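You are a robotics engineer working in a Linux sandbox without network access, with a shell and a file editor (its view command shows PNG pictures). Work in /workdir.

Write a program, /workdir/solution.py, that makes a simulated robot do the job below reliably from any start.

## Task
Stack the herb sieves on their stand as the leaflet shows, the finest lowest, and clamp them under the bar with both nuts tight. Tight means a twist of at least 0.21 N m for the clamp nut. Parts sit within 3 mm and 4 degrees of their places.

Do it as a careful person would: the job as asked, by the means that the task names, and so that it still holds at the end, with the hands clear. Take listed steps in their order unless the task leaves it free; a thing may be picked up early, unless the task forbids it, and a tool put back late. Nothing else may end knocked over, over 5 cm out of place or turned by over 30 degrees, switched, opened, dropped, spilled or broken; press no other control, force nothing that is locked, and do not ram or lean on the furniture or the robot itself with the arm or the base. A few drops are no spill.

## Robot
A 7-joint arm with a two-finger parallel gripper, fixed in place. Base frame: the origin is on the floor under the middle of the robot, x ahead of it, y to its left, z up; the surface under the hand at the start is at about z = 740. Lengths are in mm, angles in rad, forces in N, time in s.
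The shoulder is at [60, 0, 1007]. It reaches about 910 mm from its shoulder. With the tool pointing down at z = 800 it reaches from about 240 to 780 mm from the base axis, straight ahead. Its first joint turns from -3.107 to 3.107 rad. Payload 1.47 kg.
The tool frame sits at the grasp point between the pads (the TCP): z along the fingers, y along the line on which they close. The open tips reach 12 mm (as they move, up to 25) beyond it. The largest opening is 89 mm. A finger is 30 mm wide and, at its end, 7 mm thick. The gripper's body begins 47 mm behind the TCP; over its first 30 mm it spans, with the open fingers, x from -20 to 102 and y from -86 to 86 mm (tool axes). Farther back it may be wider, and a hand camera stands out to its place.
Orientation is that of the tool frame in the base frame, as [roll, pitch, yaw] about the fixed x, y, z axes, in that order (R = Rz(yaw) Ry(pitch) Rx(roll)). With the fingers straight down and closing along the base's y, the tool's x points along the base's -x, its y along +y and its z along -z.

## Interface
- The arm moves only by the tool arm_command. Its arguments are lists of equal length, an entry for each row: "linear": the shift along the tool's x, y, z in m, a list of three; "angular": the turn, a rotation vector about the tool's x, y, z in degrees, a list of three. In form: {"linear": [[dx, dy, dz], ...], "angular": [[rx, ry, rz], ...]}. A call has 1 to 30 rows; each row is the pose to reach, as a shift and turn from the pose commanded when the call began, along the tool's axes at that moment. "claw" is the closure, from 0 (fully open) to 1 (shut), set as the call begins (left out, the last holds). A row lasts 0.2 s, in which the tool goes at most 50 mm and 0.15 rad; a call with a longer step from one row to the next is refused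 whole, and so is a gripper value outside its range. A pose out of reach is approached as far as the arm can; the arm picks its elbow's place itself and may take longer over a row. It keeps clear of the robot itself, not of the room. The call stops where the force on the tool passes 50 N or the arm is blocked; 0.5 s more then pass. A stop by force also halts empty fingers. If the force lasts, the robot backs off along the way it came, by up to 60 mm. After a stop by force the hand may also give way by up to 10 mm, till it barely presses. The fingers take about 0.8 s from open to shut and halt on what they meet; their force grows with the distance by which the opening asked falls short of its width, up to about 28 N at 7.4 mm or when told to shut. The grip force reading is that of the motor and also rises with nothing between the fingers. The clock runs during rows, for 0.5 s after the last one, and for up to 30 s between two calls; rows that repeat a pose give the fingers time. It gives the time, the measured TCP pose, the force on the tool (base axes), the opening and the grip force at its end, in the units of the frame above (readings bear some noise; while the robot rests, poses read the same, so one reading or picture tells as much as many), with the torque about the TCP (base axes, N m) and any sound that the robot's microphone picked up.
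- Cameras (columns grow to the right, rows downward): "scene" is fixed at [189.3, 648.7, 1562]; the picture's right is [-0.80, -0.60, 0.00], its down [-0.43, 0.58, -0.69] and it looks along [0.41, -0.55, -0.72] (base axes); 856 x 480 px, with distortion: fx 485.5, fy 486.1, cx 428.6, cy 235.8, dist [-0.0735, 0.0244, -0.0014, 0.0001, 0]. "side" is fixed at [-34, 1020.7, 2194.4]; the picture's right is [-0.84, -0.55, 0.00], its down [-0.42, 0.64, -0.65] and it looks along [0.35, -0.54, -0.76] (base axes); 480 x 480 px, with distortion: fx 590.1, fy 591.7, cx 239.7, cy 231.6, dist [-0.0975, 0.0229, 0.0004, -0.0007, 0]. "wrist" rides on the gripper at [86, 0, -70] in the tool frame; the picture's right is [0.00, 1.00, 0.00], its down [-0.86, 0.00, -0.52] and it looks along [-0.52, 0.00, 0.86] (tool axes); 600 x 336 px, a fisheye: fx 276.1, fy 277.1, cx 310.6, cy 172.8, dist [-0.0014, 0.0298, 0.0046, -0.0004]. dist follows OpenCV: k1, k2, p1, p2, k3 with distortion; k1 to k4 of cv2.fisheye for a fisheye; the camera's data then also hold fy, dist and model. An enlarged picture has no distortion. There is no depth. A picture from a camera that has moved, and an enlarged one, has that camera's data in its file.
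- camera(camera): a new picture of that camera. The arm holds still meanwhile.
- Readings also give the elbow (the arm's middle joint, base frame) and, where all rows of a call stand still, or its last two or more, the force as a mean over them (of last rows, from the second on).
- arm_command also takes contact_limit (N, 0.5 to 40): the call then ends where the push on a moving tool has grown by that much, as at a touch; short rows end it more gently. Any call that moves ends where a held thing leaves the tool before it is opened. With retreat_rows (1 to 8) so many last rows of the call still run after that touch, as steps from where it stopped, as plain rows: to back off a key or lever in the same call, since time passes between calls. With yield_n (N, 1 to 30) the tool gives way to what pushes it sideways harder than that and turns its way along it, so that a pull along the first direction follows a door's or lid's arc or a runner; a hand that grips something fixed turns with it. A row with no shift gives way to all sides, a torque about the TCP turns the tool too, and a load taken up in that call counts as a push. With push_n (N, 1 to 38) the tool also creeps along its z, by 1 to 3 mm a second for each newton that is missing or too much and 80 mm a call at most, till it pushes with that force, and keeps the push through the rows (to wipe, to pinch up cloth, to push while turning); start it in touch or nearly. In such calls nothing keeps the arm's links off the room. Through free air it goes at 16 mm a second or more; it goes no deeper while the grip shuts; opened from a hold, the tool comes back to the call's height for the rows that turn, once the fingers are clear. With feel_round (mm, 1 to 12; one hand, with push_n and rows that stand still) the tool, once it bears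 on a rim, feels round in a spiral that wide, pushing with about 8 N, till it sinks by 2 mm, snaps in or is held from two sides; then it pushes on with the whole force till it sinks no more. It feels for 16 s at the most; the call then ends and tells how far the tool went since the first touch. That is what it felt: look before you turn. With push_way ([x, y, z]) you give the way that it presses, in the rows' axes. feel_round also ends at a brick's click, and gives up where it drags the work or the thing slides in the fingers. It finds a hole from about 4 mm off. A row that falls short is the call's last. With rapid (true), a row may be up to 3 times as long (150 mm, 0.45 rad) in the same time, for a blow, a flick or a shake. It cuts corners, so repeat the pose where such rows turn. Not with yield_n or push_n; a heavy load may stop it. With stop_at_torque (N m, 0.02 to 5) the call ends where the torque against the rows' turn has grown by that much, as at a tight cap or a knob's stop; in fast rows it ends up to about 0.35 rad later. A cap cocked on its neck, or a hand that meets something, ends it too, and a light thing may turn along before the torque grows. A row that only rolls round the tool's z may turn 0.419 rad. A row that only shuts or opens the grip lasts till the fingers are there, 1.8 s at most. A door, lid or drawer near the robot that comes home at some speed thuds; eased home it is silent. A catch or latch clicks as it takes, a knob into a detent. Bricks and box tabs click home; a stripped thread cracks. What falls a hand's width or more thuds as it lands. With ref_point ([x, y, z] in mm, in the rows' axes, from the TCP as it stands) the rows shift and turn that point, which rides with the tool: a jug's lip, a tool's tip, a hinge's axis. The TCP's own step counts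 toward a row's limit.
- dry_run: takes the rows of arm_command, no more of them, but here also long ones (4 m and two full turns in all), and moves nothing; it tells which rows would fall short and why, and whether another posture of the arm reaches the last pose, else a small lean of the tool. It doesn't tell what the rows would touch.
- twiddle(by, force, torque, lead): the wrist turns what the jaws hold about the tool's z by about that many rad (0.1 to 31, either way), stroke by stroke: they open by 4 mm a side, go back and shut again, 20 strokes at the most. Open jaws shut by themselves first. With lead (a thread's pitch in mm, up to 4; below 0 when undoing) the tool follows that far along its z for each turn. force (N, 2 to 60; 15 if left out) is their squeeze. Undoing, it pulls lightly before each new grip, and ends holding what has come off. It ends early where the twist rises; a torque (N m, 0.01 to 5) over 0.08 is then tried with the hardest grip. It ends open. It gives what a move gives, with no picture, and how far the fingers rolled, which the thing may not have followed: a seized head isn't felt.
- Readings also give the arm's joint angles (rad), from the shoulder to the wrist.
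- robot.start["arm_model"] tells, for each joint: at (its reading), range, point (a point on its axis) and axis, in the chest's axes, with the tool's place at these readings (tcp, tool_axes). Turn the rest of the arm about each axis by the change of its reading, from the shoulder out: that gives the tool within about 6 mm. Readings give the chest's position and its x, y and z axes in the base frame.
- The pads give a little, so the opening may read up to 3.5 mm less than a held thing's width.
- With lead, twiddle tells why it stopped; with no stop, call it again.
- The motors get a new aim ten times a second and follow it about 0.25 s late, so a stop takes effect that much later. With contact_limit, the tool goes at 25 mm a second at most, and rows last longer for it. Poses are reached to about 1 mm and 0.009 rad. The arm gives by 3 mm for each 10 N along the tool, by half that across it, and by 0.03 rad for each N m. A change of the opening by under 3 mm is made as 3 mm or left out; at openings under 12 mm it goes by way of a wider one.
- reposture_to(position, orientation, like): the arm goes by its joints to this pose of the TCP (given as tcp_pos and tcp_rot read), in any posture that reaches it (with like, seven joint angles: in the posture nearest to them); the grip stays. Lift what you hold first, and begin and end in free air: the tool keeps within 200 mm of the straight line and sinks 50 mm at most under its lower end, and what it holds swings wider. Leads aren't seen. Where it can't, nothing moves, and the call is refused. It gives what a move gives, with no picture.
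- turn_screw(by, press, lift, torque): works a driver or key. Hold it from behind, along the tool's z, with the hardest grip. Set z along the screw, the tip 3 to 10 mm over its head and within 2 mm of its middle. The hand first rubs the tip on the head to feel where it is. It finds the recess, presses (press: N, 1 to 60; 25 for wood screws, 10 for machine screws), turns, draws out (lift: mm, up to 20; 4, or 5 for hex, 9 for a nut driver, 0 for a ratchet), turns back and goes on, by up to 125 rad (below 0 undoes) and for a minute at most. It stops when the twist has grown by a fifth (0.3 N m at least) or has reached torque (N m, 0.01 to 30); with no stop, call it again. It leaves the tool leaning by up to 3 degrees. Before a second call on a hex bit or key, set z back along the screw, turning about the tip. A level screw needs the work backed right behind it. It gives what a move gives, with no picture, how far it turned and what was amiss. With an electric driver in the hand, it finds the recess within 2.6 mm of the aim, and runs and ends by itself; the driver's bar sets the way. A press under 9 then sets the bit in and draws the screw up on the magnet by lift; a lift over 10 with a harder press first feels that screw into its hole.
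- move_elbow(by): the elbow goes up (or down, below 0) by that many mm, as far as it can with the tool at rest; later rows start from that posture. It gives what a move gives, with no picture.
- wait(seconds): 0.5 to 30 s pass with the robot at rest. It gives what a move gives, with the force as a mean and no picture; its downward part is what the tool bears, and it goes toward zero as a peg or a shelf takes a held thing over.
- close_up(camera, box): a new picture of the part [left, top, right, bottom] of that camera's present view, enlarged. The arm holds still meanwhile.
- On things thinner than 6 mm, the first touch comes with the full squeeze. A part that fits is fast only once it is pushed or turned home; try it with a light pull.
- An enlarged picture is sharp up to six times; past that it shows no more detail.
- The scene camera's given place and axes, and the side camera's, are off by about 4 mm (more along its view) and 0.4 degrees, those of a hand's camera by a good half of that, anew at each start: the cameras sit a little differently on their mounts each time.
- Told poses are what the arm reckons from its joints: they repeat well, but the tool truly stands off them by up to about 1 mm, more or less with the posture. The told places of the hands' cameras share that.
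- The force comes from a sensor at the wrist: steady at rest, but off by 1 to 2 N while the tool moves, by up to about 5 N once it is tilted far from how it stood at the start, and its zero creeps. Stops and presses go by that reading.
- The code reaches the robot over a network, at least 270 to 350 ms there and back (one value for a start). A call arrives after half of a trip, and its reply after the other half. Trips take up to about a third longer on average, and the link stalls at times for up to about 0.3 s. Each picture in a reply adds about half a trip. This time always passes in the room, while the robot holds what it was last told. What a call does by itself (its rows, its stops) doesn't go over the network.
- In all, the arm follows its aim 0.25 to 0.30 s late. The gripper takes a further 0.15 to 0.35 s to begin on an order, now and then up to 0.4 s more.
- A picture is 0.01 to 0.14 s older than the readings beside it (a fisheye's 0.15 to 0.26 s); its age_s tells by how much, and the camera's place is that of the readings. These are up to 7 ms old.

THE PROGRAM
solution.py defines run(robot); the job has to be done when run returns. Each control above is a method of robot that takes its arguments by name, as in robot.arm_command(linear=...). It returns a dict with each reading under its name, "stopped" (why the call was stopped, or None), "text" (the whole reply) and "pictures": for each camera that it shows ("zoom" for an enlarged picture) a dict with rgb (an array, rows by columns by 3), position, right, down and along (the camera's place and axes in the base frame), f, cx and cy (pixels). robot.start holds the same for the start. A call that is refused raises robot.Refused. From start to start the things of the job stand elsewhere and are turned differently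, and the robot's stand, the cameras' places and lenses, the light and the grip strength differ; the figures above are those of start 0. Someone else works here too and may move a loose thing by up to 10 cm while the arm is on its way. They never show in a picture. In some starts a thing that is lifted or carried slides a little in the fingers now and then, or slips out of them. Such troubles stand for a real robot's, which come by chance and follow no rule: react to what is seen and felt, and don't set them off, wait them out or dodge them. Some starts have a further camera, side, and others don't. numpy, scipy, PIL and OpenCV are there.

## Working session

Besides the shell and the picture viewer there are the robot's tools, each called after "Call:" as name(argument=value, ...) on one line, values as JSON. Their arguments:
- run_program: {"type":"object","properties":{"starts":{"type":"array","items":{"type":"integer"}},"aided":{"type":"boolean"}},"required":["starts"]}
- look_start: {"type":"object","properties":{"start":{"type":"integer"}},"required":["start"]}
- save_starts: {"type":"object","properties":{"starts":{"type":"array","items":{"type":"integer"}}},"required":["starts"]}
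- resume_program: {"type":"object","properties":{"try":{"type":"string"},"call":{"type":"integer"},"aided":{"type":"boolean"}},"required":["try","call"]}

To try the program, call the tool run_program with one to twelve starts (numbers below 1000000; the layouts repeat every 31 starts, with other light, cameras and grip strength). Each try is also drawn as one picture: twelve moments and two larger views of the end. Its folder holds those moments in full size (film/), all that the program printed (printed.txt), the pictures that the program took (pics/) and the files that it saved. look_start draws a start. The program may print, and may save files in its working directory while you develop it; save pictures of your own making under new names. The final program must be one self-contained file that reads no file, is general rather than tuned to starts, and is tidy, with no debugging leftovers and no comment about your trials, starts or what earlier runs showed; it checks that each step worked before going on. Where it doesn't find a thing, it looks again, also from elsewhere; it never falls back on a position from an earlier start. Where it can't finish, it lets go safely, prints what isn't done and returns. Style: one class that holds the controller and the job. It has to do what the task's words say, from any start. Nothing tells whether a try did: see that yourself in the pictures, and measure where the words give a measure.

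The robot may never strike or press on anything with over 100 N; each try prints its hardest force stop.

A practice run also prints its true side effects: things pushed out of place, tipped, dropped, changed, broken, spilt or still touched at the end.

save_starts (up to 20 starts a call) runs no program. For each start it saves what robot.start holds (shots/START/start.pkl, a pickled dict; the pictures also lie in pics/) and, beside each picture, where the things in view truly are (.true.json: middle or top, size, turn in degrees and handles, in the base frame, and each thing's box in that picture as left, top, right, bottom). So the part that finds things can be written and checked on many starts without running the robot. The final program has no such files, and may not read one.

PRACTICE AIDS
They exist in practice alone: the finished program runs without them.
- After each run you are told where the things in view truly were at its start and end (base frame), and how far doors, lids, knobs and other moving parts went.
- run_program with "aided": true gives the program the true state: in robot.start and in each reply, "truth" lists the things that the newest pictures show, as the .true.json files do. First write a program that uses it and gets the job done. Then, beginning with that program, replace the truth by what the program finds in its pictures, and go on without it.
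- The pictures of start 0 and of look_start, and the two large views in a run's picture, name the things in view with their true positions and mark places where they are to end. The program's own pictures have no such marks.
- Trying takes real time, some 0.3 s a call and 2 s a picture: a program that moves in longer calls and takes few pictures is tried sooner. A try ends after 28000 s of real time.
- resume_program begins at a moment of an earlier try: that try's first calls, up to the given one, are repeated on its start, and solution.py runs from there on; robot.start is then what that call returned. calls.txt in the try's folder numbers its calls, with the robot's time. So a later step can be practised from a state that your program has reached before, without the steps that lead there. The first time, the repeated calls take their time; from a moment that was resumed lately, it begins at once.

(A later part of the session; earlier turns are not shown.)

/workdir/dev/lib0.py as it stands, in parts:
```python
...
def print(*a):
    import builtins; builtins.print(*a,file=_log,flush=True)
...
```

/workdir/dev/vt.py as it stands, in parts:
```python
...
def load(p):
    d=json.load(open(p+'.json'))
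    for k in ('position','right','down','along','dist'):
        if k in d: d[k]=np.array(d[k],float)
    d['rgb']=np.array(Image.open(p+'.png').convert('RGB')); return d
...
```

View /tmp/a.png

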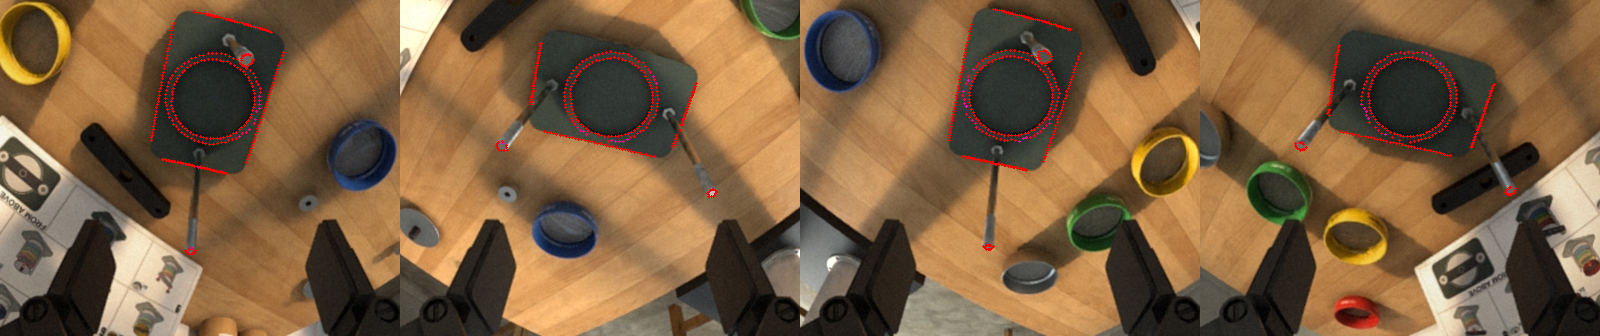

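```bash
cd /workdir; ls; ls dev runs; cat dev/lib0.py; cat dev/vis.py; cat dev/vt.py
```

```text
dev
pics
runs
shots
solution.py
start0
dev:
e1.py
e2.py
e3.py
e4.py
e5.py
lib0.py
mont.py
vis.py
vt.py

runs:
002_start0
003_start0
004_start0
005_start8
006_start12
006_start14
006_start15
006_start16
006_start17
006_start19
006_start2
006_start5
006_start7
006_start9
007_start8
import numpy as np, cv2, pickle, time
from scipy.spatial.transform import Rotation as Rot
np.set_printoptions(precision=2, suppress=True, linewidth=160)
def down(yaw, tilt=0.0):
    """tool pointing down; yaw 0: tool x = -base x. tilt>0: fingers lean toward tool -x (outward)"""
    return Rot.from_euler('z',yaw,degrees=True).as_matrix()@np.diag([-1.,1,-1])@Rot.from_euler('y',-tilt,degrees=True).as_matrix()
class B:
    def __init__(s, robot):
        s.r=robot; s.st=robot.start; s.log=[]
    def upd(s,r):
        if 'tcp_pos' in r: s.st=r
        return r
    @property
    def p(s): return np.array(s.st['tcp_pos'],float)
    @property
    def R(s): return Rot.from_euler('xyz',s.st['tcp_rot']).as_matrix()
    def go(s,p=None,R=None,step=40,astep=7.5,hold=0,**kw):
        p=s.p if p is None else np.array(p,float); R=s.R if R is None else R
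        for _ in range(5):
            d=s.R.T@(p-s.p); w=Rot.from_matrix(s.R.T@R).as_rotvec(degrees=True)
            n=int(max(1,np.ceil(np.linalg.norm(d)/step),np.ceil(np.linalg.norm(w)/astep)))
            m=min(n,30-hold)
            f=[(i+1)/n for i in range(m)]+[m/n]*hold
            r=s.upd(s.r.arm_command(linear=[(d*k/1000).tolist() for k in f],angular=[(w*k).tolist() for k in f],**kw))
            if m==n or r['stopped']: break
        return r
    def claw(s,c,n=3):
        return s.upd(s.r.arm_command(linear=[[0,0,0]]*n,angular=[[0,0,0]]*n,claw=c))
    def show(s,tag=''):
        r=s.st
        print(tag,'t',r['time'],'p',r['tcp_pos'],'rot',r['tcp_rot'],'F',r['force'],'T',r['torque'],'op',r['opening'],r['finger_force'],'q',r['joint angles'],'STOP' if r['stopped'] else '',r['stopped'] or '')
    def truth(s,name,i=0):
        return [t for t in s.r.start['truth'] if t['name']==name][i]
    def px(s,pic,P):
        P=np.atleast_2d(P)-pic['position']
        c=P@np.array([pic['right'],pic['down'],pic['along']]).T
        x=c[:,0]/c[:,2]; y=c[:,1]/c[:,2]
        if pic.get('model')=='fisheye':
            r=np.hypot(c[:,0],c[:,1])+1e-9; th=np.arctan2(r,c[:,2]); k=pic['dist']
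            td=th*(1+k[0]*th**2+k[1]*th**4+k[2]*th**6+k[3]*th**8); x=c[:,0]/r*td; y=c[:,1]/r*td
        elif pic.get('model')=='radial':
            k=pic['dist']; r2=x*x+y*y; g=1+k[0]*r2+k[1]*r2*r2+k[4]*r2**3
            x,y=x*g+2*k[2]*x*y+k[3]*(r2+2*x*x), y*g+k[2]*(r2+2*y*y)+2*k[3]*x*y
        return np.c_[pic['f']*x+pic['cx'],pic.get('fy',pic['f'])*y+pic['cy']]
    def cam(s,c='wrist'):
        return s.r.camera(camera=c)['pictures'][c]
    def zoom(s,pic,P,c='wrist',pad=4):
        u=s.px(pic,P); h,w=pic['rgb'].shape[:2]
        box=[max(0,int(u[:,0].min()-pad)),max(0,int(u[:,1].min()-pad)),min(w,int(u[:,0].max()+pad)),min(h,int(u[:,1].max()+pad))]
        r=s.r.close_up(camera=c,box=box); print('zoom',box,r['text'],r['pictures']['zoom']['rgb'].shape)
        return r['pictures']['zoom']
def cube(c,r,h=None):
    h=r if h is None else h
    return np.array([[c[0]+a*r,c[1]+b*r,c[2]+d*h] for a in(-1,1) for b in(-1,1) for d in(-1,1)])
def ori(psi, tilt=0.0):
    """camera side toward azimuth psi; tilt>0: fingers lean toward the camera side"""
    return Rot.from_euler('z',psi,degrees=True).as_matrix()@np.diag([1.,-1,-1])@Rot.from_euler('y',tilt,degrees=True).as_matrix()
def eul(R): return Rot.from_matrix(R).as_euler('xyz').tolist()
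_log=open('log.txt','w')
def print(*a):
    import builtins; builtins.print(*a,file=_log,flush=True)
def az(p): return np.degrees(np.arctan2(p[1],p[0]-60))
def near(a,ref,per=180): return ref+(a-ref+per/2)%per-per/2
import itertools
import cv2
import numpy as np
from scipy.ndimage import gaussian_filter1d
from scipy.optimize import least_squares
from scipy.spatial.transform import Rotation

TABLE = 740.0

def pose(position=(0, 0, 0), turn=(0, 0, 0)):
    T = np.eye(4)
    T[:3, :3] = Rotation.from_rotvec(turn, degrees=True).as_matrix()
    T[:3, 3] = position
    return T

def moved(T, points):
    return np.asarray(points, float) @ T[:3, :3].T + T[:3, 3]

def circle(radius, z, side=1, x=0.0, count=72):
    a = np.arange(count) * 2 * np.pi / count
    c, s, o = np.cos(a), np.sin(a), np.zeros(count)
    return np.c_[x + radius * c, radius * s, z + o, side * c, side * s, o]

def sides(length, width, z, corner):
    rows = []
    for sign in (1, -1):
        rows += [(x, sign * width / 2, z, 0, sign, 0) for x in np.arange(corner - length / 2, length / 2 - corner, 4.0)]
        rows += [(sign * length / 2, y, z, sign, 0, 0) for y in np.arange(corner - width / 2, width / 2 - corner, 2.0)]
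    return np.array(rows)

def finger_boxes(w):
    tip = np.sqrt(55 ** 2 - (w / 2 - 9) ** 2) - 30
    h = w / 2
    one = np.array([(-16, 16, h, h + 8, tip - 22, tip), (-16, 16, h, h + 15, tip - 40, tip - 16),
                    (-12, 12, h, h + 28, tip - 58, tip - 38), (-12, 12, h, h + 44, -80, tip - 54)])
    return np.vstack([one, one[:, [0, 1, 3, 2, 4, 5]] * [1, 1, -1, -1, 1, 1]])

def project(view, points):
    c = (points - view['T'][:3, 3]) @ view['T'][:3, :3]
    k = view.get('dist')
    if view.get('model') == 'fisheye':
        r = np.hypot(c[..., 0], c[..., 1]) + 1e-9
        t = np.minimum(np.arctan2(r, c[..., 2]), 1.6)
        q = t * t
        g = t * (1 + q * (k[0] + q * (k[1] + q * (k[2] + q * k[3])))) / r
        x, y = c[..., 0] * g, c[..., 1] * g
    else:
        depth = np.maximum(c[..., 2], 1.0)
        x, y = c[..., 0] / depth, c[..., 1] / depth
        if k is not None:
            q = np.minimum(x * x + y * y, 2.0)
            g = 1 + q * (k[0] + q * (k[1] + q * k[4]))
            x, y = (x * g + 2 * k[2] * x * y + k[3] * (q + 2 * x * x), y * g + k[2] * (q + 2 * y * y) + 2 * k[3] * x * y)
    return np.stack([view['f'] * x + view['cx'], view.get('fy', view['f']) * y + view['cy']], -1)

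def sample(image, uv):
    flat = np.clip(uv, -9, 9999).astype(np.float32).reshape(-1, uv.shape[-2], 2)
    out = cv2.remap(image, flat[..., 0], flat[..., 1], cv2.INTER_LINEAR)
    return out.reshape(uv.shape[:-1] + image.shape[2:])

def make_view(pic, tool=None, opening=None, fix=np.eye(4)):
    view = dict(pic)
    told = np.eye(4)
    told[:3] = np.array([pic['right'], pic['down'], pic['along'], pic['position']], float).T
    view['told'] = told
    view['T'] = told @ fix
    rgb = view['rgb'] = pic['rgb'].astype(np.float32)
    hidden = np.zeros(rgb.shape[:2], np.uint8)
    hidden[[0, -1]] = hidden[:, [0, -1]] = 1
    if tool is not None:
        for b in finger_boxes(opening):
            grid = np.array(list(itertools.product(*[np.linspace(b[i], b[i + 1], 3) for i in (0, 2, 4)])))
            uv = np.clip(project(view, moved(tool, grid)), -5000, 5000)
            cv2.fillConvexPoly(hidden, cv2.convexHull(np.round(uv).astype(np.int32)), 1)
    if pic.get('model') == 'fisheye':
        rows, cols = np.indices(hidden.shape)
        hidden[np.hypot(cols - pic['cx'], rows - pic['cy']) > 1.05 * pic['f']] = 1
    view['seen'] = 1.0 - cv2.dilate(hidden, np.ones((5, 5), np.uint8)).astype(np.float32)
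    return view

def edges(view, T, outline, reach):
    """nearest strong edge along each outline normal"""
    P, N = moved(T, outline[:, :3]), outline[:, 3:] @ T[:3, :3].T
    uv = project(view, P)
    tangent = project(view, P + 0.2 * np.cross(T[:3, 2], N)) - uv
    tangent /= np.linalg.norm(tangent, axis=1)[:, None] + 1e-9
    normal = tangent[:, ::-1] * [1, -1]
    scale = ((project(view, P + 0.2 * N) - uv) * normal).sum(1) / 0.2
    normal *= np.sign(scale)[:, None]
    scale = np.abs(scale) + 1e-6
    span = np.maximum(reach * scale, 1.5)
    offsets = np.arange(-np.ceil(span.max()) - 3, np.ceil(span.max()) + 3.1, 0.5)
    line = uv[:, None] + offsets[:, None] * normal[:, None]
    colour = sum(sample(view['rgb'], line + k * tangent[:, None]) for k in (-1.5, -0.5, 0.5, 1.5)) / 4
    slope = gaussian_filter1d(colour, 1.6, axis=1, order=1) * 2
    grey = slope.mean(2, keepdims=True)
    strength = np.sqrt((grey[..., 0] ** 2 + 4 * ((slope - grey) ** 2).mean(2)))
    inside = np.abs(offsets) <= span[:, None]
    level = (colour.mean(2) * inside).sum(1) / inside.sum(1) + 15
    peak = (strength >= np.roll(strength, 1, 1)) & (strength > np.roll(strength, -1, 1)) & inside
    best = np.clip(np.argmax(peak * strength * (1 - 0.5 * (offsets / span[:, None]) ** 2), 1), 1, len(offsets) - 2)
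    i = np.arange(len(P))
    a, b, c = strength[i, best - 1], strength[i, best], strength[i, best + 1]
    shift = offsets[best] + 0.25 * (a - c) / np.minimum(a - 2 * b + c, -1e-6)
    seen = (sample(view['seen'], line) >= 0.99)[:, np.abs(offsets) <= 2].all(1)
    weight = np.clip((b / level - 0.008) / 0.03, 0, 1) * peak[i, best] * seen
    return dict(view=view, points=outline[:, :3], uv=uv + np.clip(shift, -99, 99)[:, None] * normal, normal=normal, weight=weight, seen=seen, scale=scale, shift=shift)

def misfit(found, T, camera=None):
    view = found['view'] if camera is None else dict(found['view'], T=camera)
    return ((project(view, moved(T, found['points'])) - found['uv']) * found['normal']).sum(1)
import numpy as np, cv2, json
from PIL import Image
np.set_printoptions(precision=2, suppress=True, linewidth=160)
def load(p):
    d=json.load(open(p+'.json'))
    for k in ('position','right','down','along','dist'):
        if k in d: d[k]=np.array(d[k],float)
    d['rgb']=np.array(Image.open(p+'.png').convert('RGB')); return d
def px(pic,P):
    P=np.asarray(P,float); sh=P.shape[:-1]; P=P.reshape(-1,3)-pic['position']
    c=P@np.array([pic['right'],pic['down'],pic['along']]).T
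    x=c[:,0]/c[:,2]; y=c[:,1]/c[:,2]
    if pic.get('model')=='fisheye':
        r=np.hypot(c[:,0],c[:,1])+1e-9; th=np.arctan2(r,c[:,2]); k=pic['dist']
        td=th*(1+k[0]*th**2+k[1]*th**4+k[2]*th**6+k[3]*th**8); x=c[:,0]/r*td; y=c[:,1]/r*td
    elif pic.get('model')=='radial':
        k=pic['dist']; r2=x*x+y*y; g=1+k[0]*r2+k[1]*r2*r2+k[4]*r2**3
        x,y=x*g+2*k[2]*x*y+k[3]*(r2+2*x*x), y*g+k[2]*(r2+2*y*y)+2*k[3]*x*y
    return np.c_[pic['f']*x+pic['cx'],pic.get('fy',pic['f'])*y+pic['cy']].reshape(*sh,2)
def rect(pic,c,half,n=500,grid=None):
    g=np.linspace(-half,half,n); X,Y=np.meshgrid(g,g)
    u=px(pic,np.stack([c[0]+X,c[1]-Y,c[2]+0*X],-1)).astype(np.float32)
    im=cv2.remap(pic['rgb'],u[...,0],u[...,1],cv2.INTER_CUBIC)
    if grid:
        for k in np.arange(-(half//grid),half//grid+1):
            i=int(round((k*grid+half)/(2*half)*(n-1)))
            im[n//2-4:n//2+5,min(i,n-1)]=(255,0,255); im[min(i,n-1),n//2-4:n//2+5]=(255,0,255)
    return im
def ray(pic,u):
    u=np.atleast_2d(u).astype(float); x=(u[:,0]-pic['cx'])/pic['f']; y=(u[:,1]-pic['cy'])/pic.get('fy',pic['f'])
    if pic.get('model')=='fisheye':
        td=np.hypot(x,y)+1e-12; th=td.copy(); k=pic['dist']
        for _ in range(20): th=td/(1+k[0]*th**2+k[1]*th**4+k[2]*th**6+k[3]*th**8)
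        c=np.c_[x/td*np.sin(th),y/td*np.sin(th),np.cos(th)]
    else: c=np.c_[x,y,np.ones_like(x)]
    return c@np.array([pic['right'],pic['down'],pic['along']])
def onz(pic,u,z):
    d=ray(pic,u); return pic['position']+d*((z-pic['position'][2])/d[:,2])[:,None]
```

```bash
cd /workdir; cat /tmp/cal.py; cat dev/e4.py; cat dev/e5.py; cat dev/mont.py
```

```text
import sys,pickle,glob; sys.path.insert(0,'/workdir/dev')
from vis import *
from PIL import Image
np.set_printoptions(precision=2, suppress=True, linewidth=170)
def toolpose(rd):
    T=np.eye(4); T[:3,:3]=Rotation.from_euler('xyz',rd['tcp_rot']).as_matrix(); T[:3,3]=rd['tcp_pos']; return T
def outline(d):
    return np.vstack([sides(d[0],d[1],d[2],18),circle(d[3],d[5],-1),circle(d[4],d[5]),circle(d[7],185,1,d[6],16),circle(d[7],185,1,-d[6],16)])
d0=np.array([184,124,19,47.8,54.7,25,70,3.0])
for f in sorted(glob.glob('runs/006_start*/data.pkl')):
    D,st=pickle.load(open(f,'rb'))
    t=[t for d in D for t in d[3] if t['name']=='sieve stand'][0]
    V=[make_view(d[2],toolpose(d[1]),d[1]['opening']) for d in D if d[0] in sys.argv[1].split(',')]
    x=np.r_[t['centre'][:2],t['yaw'],np.zeros(6),d0]
    ST=lambda x:pose([x[0],x[1],TABLE],[0,0,x[2]])
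    for reach in (5,3,1.5,0.8,0.5,0.5):
        F=[]
        for v in V:
            v['T']=v['told']@pose(x[3:6],x[6:9]); o=outline(d0); o[:]=outline(d0)
            dd=x[9:]; n=len(sides(184,124,19,18))
            def O(dd):
                o=outline(np.r_[184,124,dd[2:]]); s=o[:n]; s[:,0]*=dd[0]/184; s[:,1]*=dd[1]/124; return o
            o=O(dd); e=edges(v,ST(x),o,reach)
            P=moved(ST(x),o[:,:3]); N=o[:,3:]@ST(x)[:3,:3].T; back=((v['T'][:3,3]-P)*N).sum(1)<0
            e['weight'][:n]*=back[:n]
            if reach>1: e['weight'][-32:]=0
            F.append(e)
        def res(x):
            o=O(x[9:]); r=[]
            for e in F:
                e['points']=o[:,:3]; r.append(misfit(e,ST(x),e['view']['told']@pose(x[3:6],x[6:9]))*e['weight'])
            k=0.1 if reach<1 else 30
            return np.r_[np.concatenate(r),x[3:6]/3,x[6:9]/0.3,(x[9:]-d0)*[30,30,k,k,k,k,k,k]]
        x=least_squares(res,x,loss='soft_l1',f_scale=0.3).x
    r=res(x); r=r[r!=0]
    print(f[5:16],'stand',x[:3]-np.r_[t['centre'][:2],t['yaw']],'cam',x[3:9],'dims',x[11:],'mad %.2f'%np.median(abs(r)))
ims=[]
for e in F[:4]:
    im=e['view']['rgb'].astype(np.uint8).copy()
    for u,w in zip(e['uv'],e['weight']):
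        if w>0.1: cv2.circle(im,tuple(np.round(u).astype(int)),1,(255,0,int(255*(1-w))),-1)
    ims.append(im[:,100:500] if im.shape[0]<400 else cv2.resize(im,(400,400)))
Image.fromarray(np.hstack(ims)).save('/tmp/a.png')
def run(robot):
    b=B(robot); D=[]
    def snap(tag):
        r=robot.camera(camera='wrist'); D.append((tag,{k:b.st[k] for k in ('tcp_pos','tcp_rot','joint angles','opening')},r['pictures']['wrist'],r['truth'])); return r['pictures']['wrist']
    b.go(b.p*[1,1,0]+[0,0,1120])
    ys=[330,-50,-430]
    if b.p[1]<0: ys=ys[::-1]
    a=np.arctan2(ys[0],500)
    b.upd(robot.reposture_to(position=[560,ys[0],1115],orientation=eul(ori(0,31)),like=[a,0,0,1.8,0,1.0,a])); b.show()
    for y in ys:
        if y!=ys[0]: b.go([560,y,1115],ori(0,31),step=48); b.show()
        snap('survey')
    st=[t for d in D for t in d[3] if t['name']=='sieve stand'][0]; S=np.array(st['centre']); al=(st['yaw']+90)%180-90
    for k in ([-135,-45,45,135] if ys[0]>0 else [135,45,-45,-135]):
        b.go([S[0],S[1],1000],ori(k),step=48,astep=8.5); b.show()
        pic=snap('stand')
        z=b.zoom(pic,cube([S[0],S[1],765],75,0)); D.append(('standzoom',D[-1][1],z,D[-1][3]))
    pickle.dump((D,robot.start),open('data.pkl','wb'))
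def run(robot):
    b=B(robot)
    def fine(p,R):
        b.go(p,R); b.go(p,R)
    def tr(name,cam='scene'):
        r=robot.camera(camera=cam)
        return [t for t in r['truth'] if t['name']==name]
    def txt(r): print('   >>',{k:v for k,v in r.items() if k not in('truth','text','pictures','chest axes','chest position','elbow','joint angles')})
    S=np.array([578,-20.,0]); al=-84; ax=ori(al)[:,0]
    name='red sieve'; c=np.array(tr(name)[0]['centre'])
    b.go([500,-300,1010],ori(0))
    for k in range(3):
        R=ori(az(c)+85); y=R[:,1]; s=1 if y@(c-[60,0,756])>0 else -1
        g=c-s*48.5*y
        b.go([g[0],g[1],840],R,claw=0.75); fine([g[0],g[1],840],R)
        for z in (825,810,795,781):
            b.go([g[0],g[1],z],R,step=15,contact_limit=6); b.show('down'); c2=np.array(tr(name,'wrist')[0]['centre']); print(c2)
        if np.linalg.norm(c2-c)<2: break
        c=c2; b.go(b.p+[0,0,60])
    b.claw(1.0,2); b.show('grip'); b.go(b.p+[0,0,40]); b.go([500,-300,1010],ori(0))
    R=ori(al); y=R[:,1]; g=S-s*48.5*y
    b.go([g[0],g[1],1010],R); fine([g[0],g[1],904+14],R); b.cam()
    b.go([g[0],g[1],900],R,step=2,contact_limit=5); b.show('placed'); b.claw(0.8,2); b.go(b.p+[0,0,50],R,step=15); print(tr(name,'wrist'))
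    b.go([g[0],g[1],1010],R)
    c=np.array([645,170,756]); R=ori(az(c))
    b.go([c[0],c[1],1010],R,claw=0.5); fine([c[0],c[1],840],R)
    b.go([c[0],c[1],779],R,step=15,contact_limit=6); b.show('lid down'); b.cam(); b.claw(1.0,2); b.show('grip')
    b.go([c[0],c[1],1010],R); R=ori(al); b.go([S[0],S[1],1010],R); fine([S[0],S[1],928+14],R); b.cam()
    b.go([S[0],S[1],922],R,step=2,contact_limit=5); b.show('placed'); b.claw(0.6,2); b.go(b.p+[0,0,50],R,step=15); print(tr('sieve lid','wrist'))
    b.go([S[0],S[1],1010],R)
    t=tr('clamp bar')[0]; c=np.array(t['centre']); R=ori(near(t['yaw'],az(c)))
    b.go([c[0],c[1],1010],R,claw=0.35); fine([c[0],c[1],860],R)
    b.go([c[0],c[1],768],R,step=15,contact_limit=6); b.show('bar down'); b.cam(); b.claw(1.0,2); b.show('grip')
    b.go([c[0],c[1],1010],R); R=ori(al); b.go([S[0],S[1],1010],R); fine([S[0],S[1],925+28+5],R); b.show('bar hover'); b.cam()
    b.go([S[0],S[1],920],R,step=2,contact_limit=6); b.show('bar placed'); print(tr('clamp bar','wrist'))
    b.claw(0.45,2); b.go(b.p+[0,0,60],R,step=15); print(tr('clamp bar','wrist'))
    b.go([S[0],S[1],1010],R)
    c=np.array([697,278,748.]); R=ori(az(c))
    b.go([600,200,1010],R,claw=0.4); fine([c[0],c[1],820],R)
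    b.go([c[0],c[1],768],R,step=15,contact_limit=6); b.show('nut down'); b.cam(); b.claw(1.0,2); b.show('grip')
    b.go(b.p+[0,0,40]); b.go([600,200,1010],R); T=S-70*ax; R=ori(0); b.go([T[0],T[1],1010],R); fine([T[0],T[1],925+28+5],R); b.show('nut hover'); pic=b.cam(); b.zoom(pic,cube([T[0],T[1],930],20,15))
    b.go([T[0],T[1],940],R,step=1,contact_limit=4); b.show('nut touch'); print(tr('clamp nut','wrist'))
    for k in range(3):
        r=b.upd(robot.twiddle(by=6.28,lead=1.25,torque=0.3)); txt(r); print(tr('clamp nut','wrist'))
import sys
from PIL import Image, ImageDraw
# usage: mont.py out cols cellw files...
out,cols,w=sys.argv[1],int(sys.argv[2]),int(sys.argv[3]); fs=sys.argv[4:]
ims=[Image.open(f).convert('RGB') for f in fs]
ims=[i.resize((w,int(i.height*w/i.width)),Image.LANCZOS) for i in ims]
rows=[ims[i:i+cols] for i in range(0,len(ims),cols)]
H=[max(i.height for i in r) for r in rows]
M=Image.new('RGB',(w*cols,sum(H))); y=0;k=0
for r,h in zip(rows,H):
    for j,i in enumerate(r):
        ImageDraw.Draw(i).text((3,3),fs[k].split('/')[-1][:-4],fill=(255,0,255)); k+=1
        M.paste(i,(j*w,y))
    y+=h
M.save(out)
```

View /workdir/start0/pics/000_scene.png

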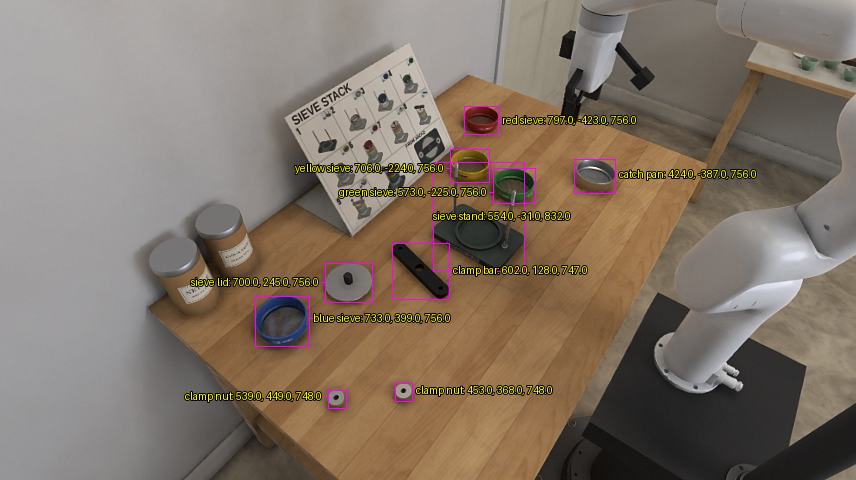

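```bash
cd /workdir; cat shots/0/pics/000_scene.true.json | head -c 2500; echo; python3 -c "
import pickle
D,st=pickle.load(open('runs/006_start2/data.pkl','rb'))
print(st.keys()); print(st['arm_model']); print({k:v for k,v in D[0][2].items() if k!='rgb'})
"; ls runs/007_start8/pics | grep png | tr '\n' ' '
```

```text
{"time_s": 0.0, "things": [{"name": "sieve stand", "centre": [554.0, -31.0, 832.0], "size": [184.0, 124.0, 185.0], "yaw": 179.0, "tilt": 0, "foot_top_z": [740.0, 925.0], "box": [433, 162, 524, 271]}, {"name": "catch pan", "centre": [424.0, -387.0, 756.0], "size": [100.0, 100.0, 33.0], "yaw": 154.0, "tilt": 0, "foot_top_z": [740.0, 773.0], "box": [574, 159, 615, 193]}, {"name": "blue sieve", "centre": [733.0, 399.0, 756.0], "size": [100.0, 100.0, 33.0], "yaw": 49.0, "tilt": 0, "foot_top_z": [740.0, 773.0], "box": [255, 296, 309, 346]}, {"name": "green sieve", "centre": [573.0, -225.0, 756.0], "size": [100.0, 100.0, 33.0], "yaw": -90.0, "tilt": 0, "foot_top_z": [740.0, 773.0], "box": [493, 168, 535, 203]}, {"name": "yellow sieve", "centre": [706.0, -224.0, 756.0], "size": [100.0, 100.0, 33.0], "yaw": -80.0, "tilt": 0, "foot_top_z": [740.0, 773.0], "box": [450, 149, 489, 182]}, {"name": "red sieve", "centre": [797.0, -423.0, 756.0], "size": [100.0, 100.0, 33.0], "yaw": -132.0, "tilt": 0, "foot_top_z": [740.0, 773.0], "box": [464, 106, 498, 134]}, {"name": "sieve lid", "centre": [700.0, 245.0, 756.0], "size": [100.0, 100.0, 33.0], "yaw": 19.0, "tilt": 0, "foot_top_z": [740.0, 773.0], "box": [325, 263, 372, 302]}, {"name": "clamp bar", "centre": [602.0, 128.0, 747.0], "size": [172.0, 32.0, 15.0], "yaw": -14.0, "tilt": 0, "foot_top_z": [740.0, 755.0], "box": [392, 243, 449, 299]}, {"name": "clamp nut", "centre": [453.0, 368.0, 748.0], "size": [30.0, 30.0, 16.0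], "yaw": 105.0, "tilt": 0, "foot_top_z": [740.0, 756.0], "box": [395, 383, 412, 401]}, {"name": "clamp nut", "centre": [539.0, 449.0, 748.0], "size": [30.0, 30.0, 16.0], "yaw": 139.0, "tilt": 0, "foot_top_z": [740.0, 756.0], "box": [328, 390, 346, 408]}]}
dict_keys(['stopped', 'text', 'time', 'tcp_pos', 'tcp_rot', 'force', 'torque', 'opening', 'finger_force', 'joint angles', 'elbow', 'chest position', 'chest axes', 'truth', 'pictures', 'arm_model'])
{'at': [-0.83392, -0.24644, 0.41696, 2.01219, 0.1014, 1.35612, 2.69322], 'range': [[-3.05433, 3.05433], [-2.02458, 2.05949], [-3.05433, 3.05433], [-0.05236, 3.15905], [-3.05433, 3.05433], [-1.65806, 3.10669], [-3.05433, 3.05433]], 'point': [[60.0, 0.0, 0.0], [60.0, 0.0, 0.0], [12.0, 52.9, 284.1], [59.0, 32.7, 295.9], [378.6, -112.8, 298.4], [378.6, -112.8, 298.4], [447.0, -145.9, 201.4]], 'axis': [[0.0, 0.0, 1.0], [0.7406, 0.672, 0.0], [-0.1639, 0.1807, 0.9698], [0.4132, 0.9053, -0.0988], [0.88, -0.4248, -0.2126], [0.4348, 0.9005, 0.0], [0.0004, -0.0002, -1.0]], 'slides': [False, False, False, False, False, False, False], 'tcp': [447.1, -145.9, 51.6], 'tool_axes': [[-1.0, 0.0014, -0.0004], [0.0014, 1.0, -0.0002], [0.0004, -0.0002, -1.0]]}
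{'position': array([ 596.1, -429.2, 1219. ]), 'right': array([ 4.e-04, -1.e+00, -6.e-04]), 'down': array([-1.0e+00, -4.0e-04,  1.8e-03]), 'along': array([-1.8e-03,  6.0e-04, -1.0e+00]), 'f': 276.1, 'cx': 310.6, 'cy': 172.8, 'fy': 277.1, 'dist': array([-0.0014,  0.0298,  0.0046, -0.0004]), 'model': 'fisheye', 'age_s': 0.243}
117_scene.png 124_wrist.png 126_wrist.png 128_wrist.png 130_wrist.png 137_wrist.png 139_wrist.png 141_wrist.png 144_wrist.png 152_wrist.png 157_wrist.png 164_wrist.png 170_wrist.png 175_wrist.png 177_scene.png 183_wrist.png 189_wrist.png 192_wrist.png 195_wrist.png 202_wrist.png 209_wrist.png 211_zoom.png 213_wrist.png 216_wrist.png 219_wrist.png 222_wrist.png 
```

```bash
cd /workdir; python3 dev/mont.py /tmp/a.png 3 560 runs/005_start8/pics/006_wrist.png runs/005_start8/pics/020_wrist.png runs/005_start8/pics/049_wrist.png runs/005_start8/pics/105_wrist.png runs/007_start8/pics/128_wrist.png runs/007_start8/pics/130_wrist.png runs/007_start8/pics/164_wrist.png runs/007_start8/pics/170_wrist.png runs/007_start8/pics/189_wrist.png runs/007_start8/pics/202_wrist.png runs/007_start8/pics/209_wrist.png runs/007_start8/pics/222_wrist.png
```

```text
(no output)
```

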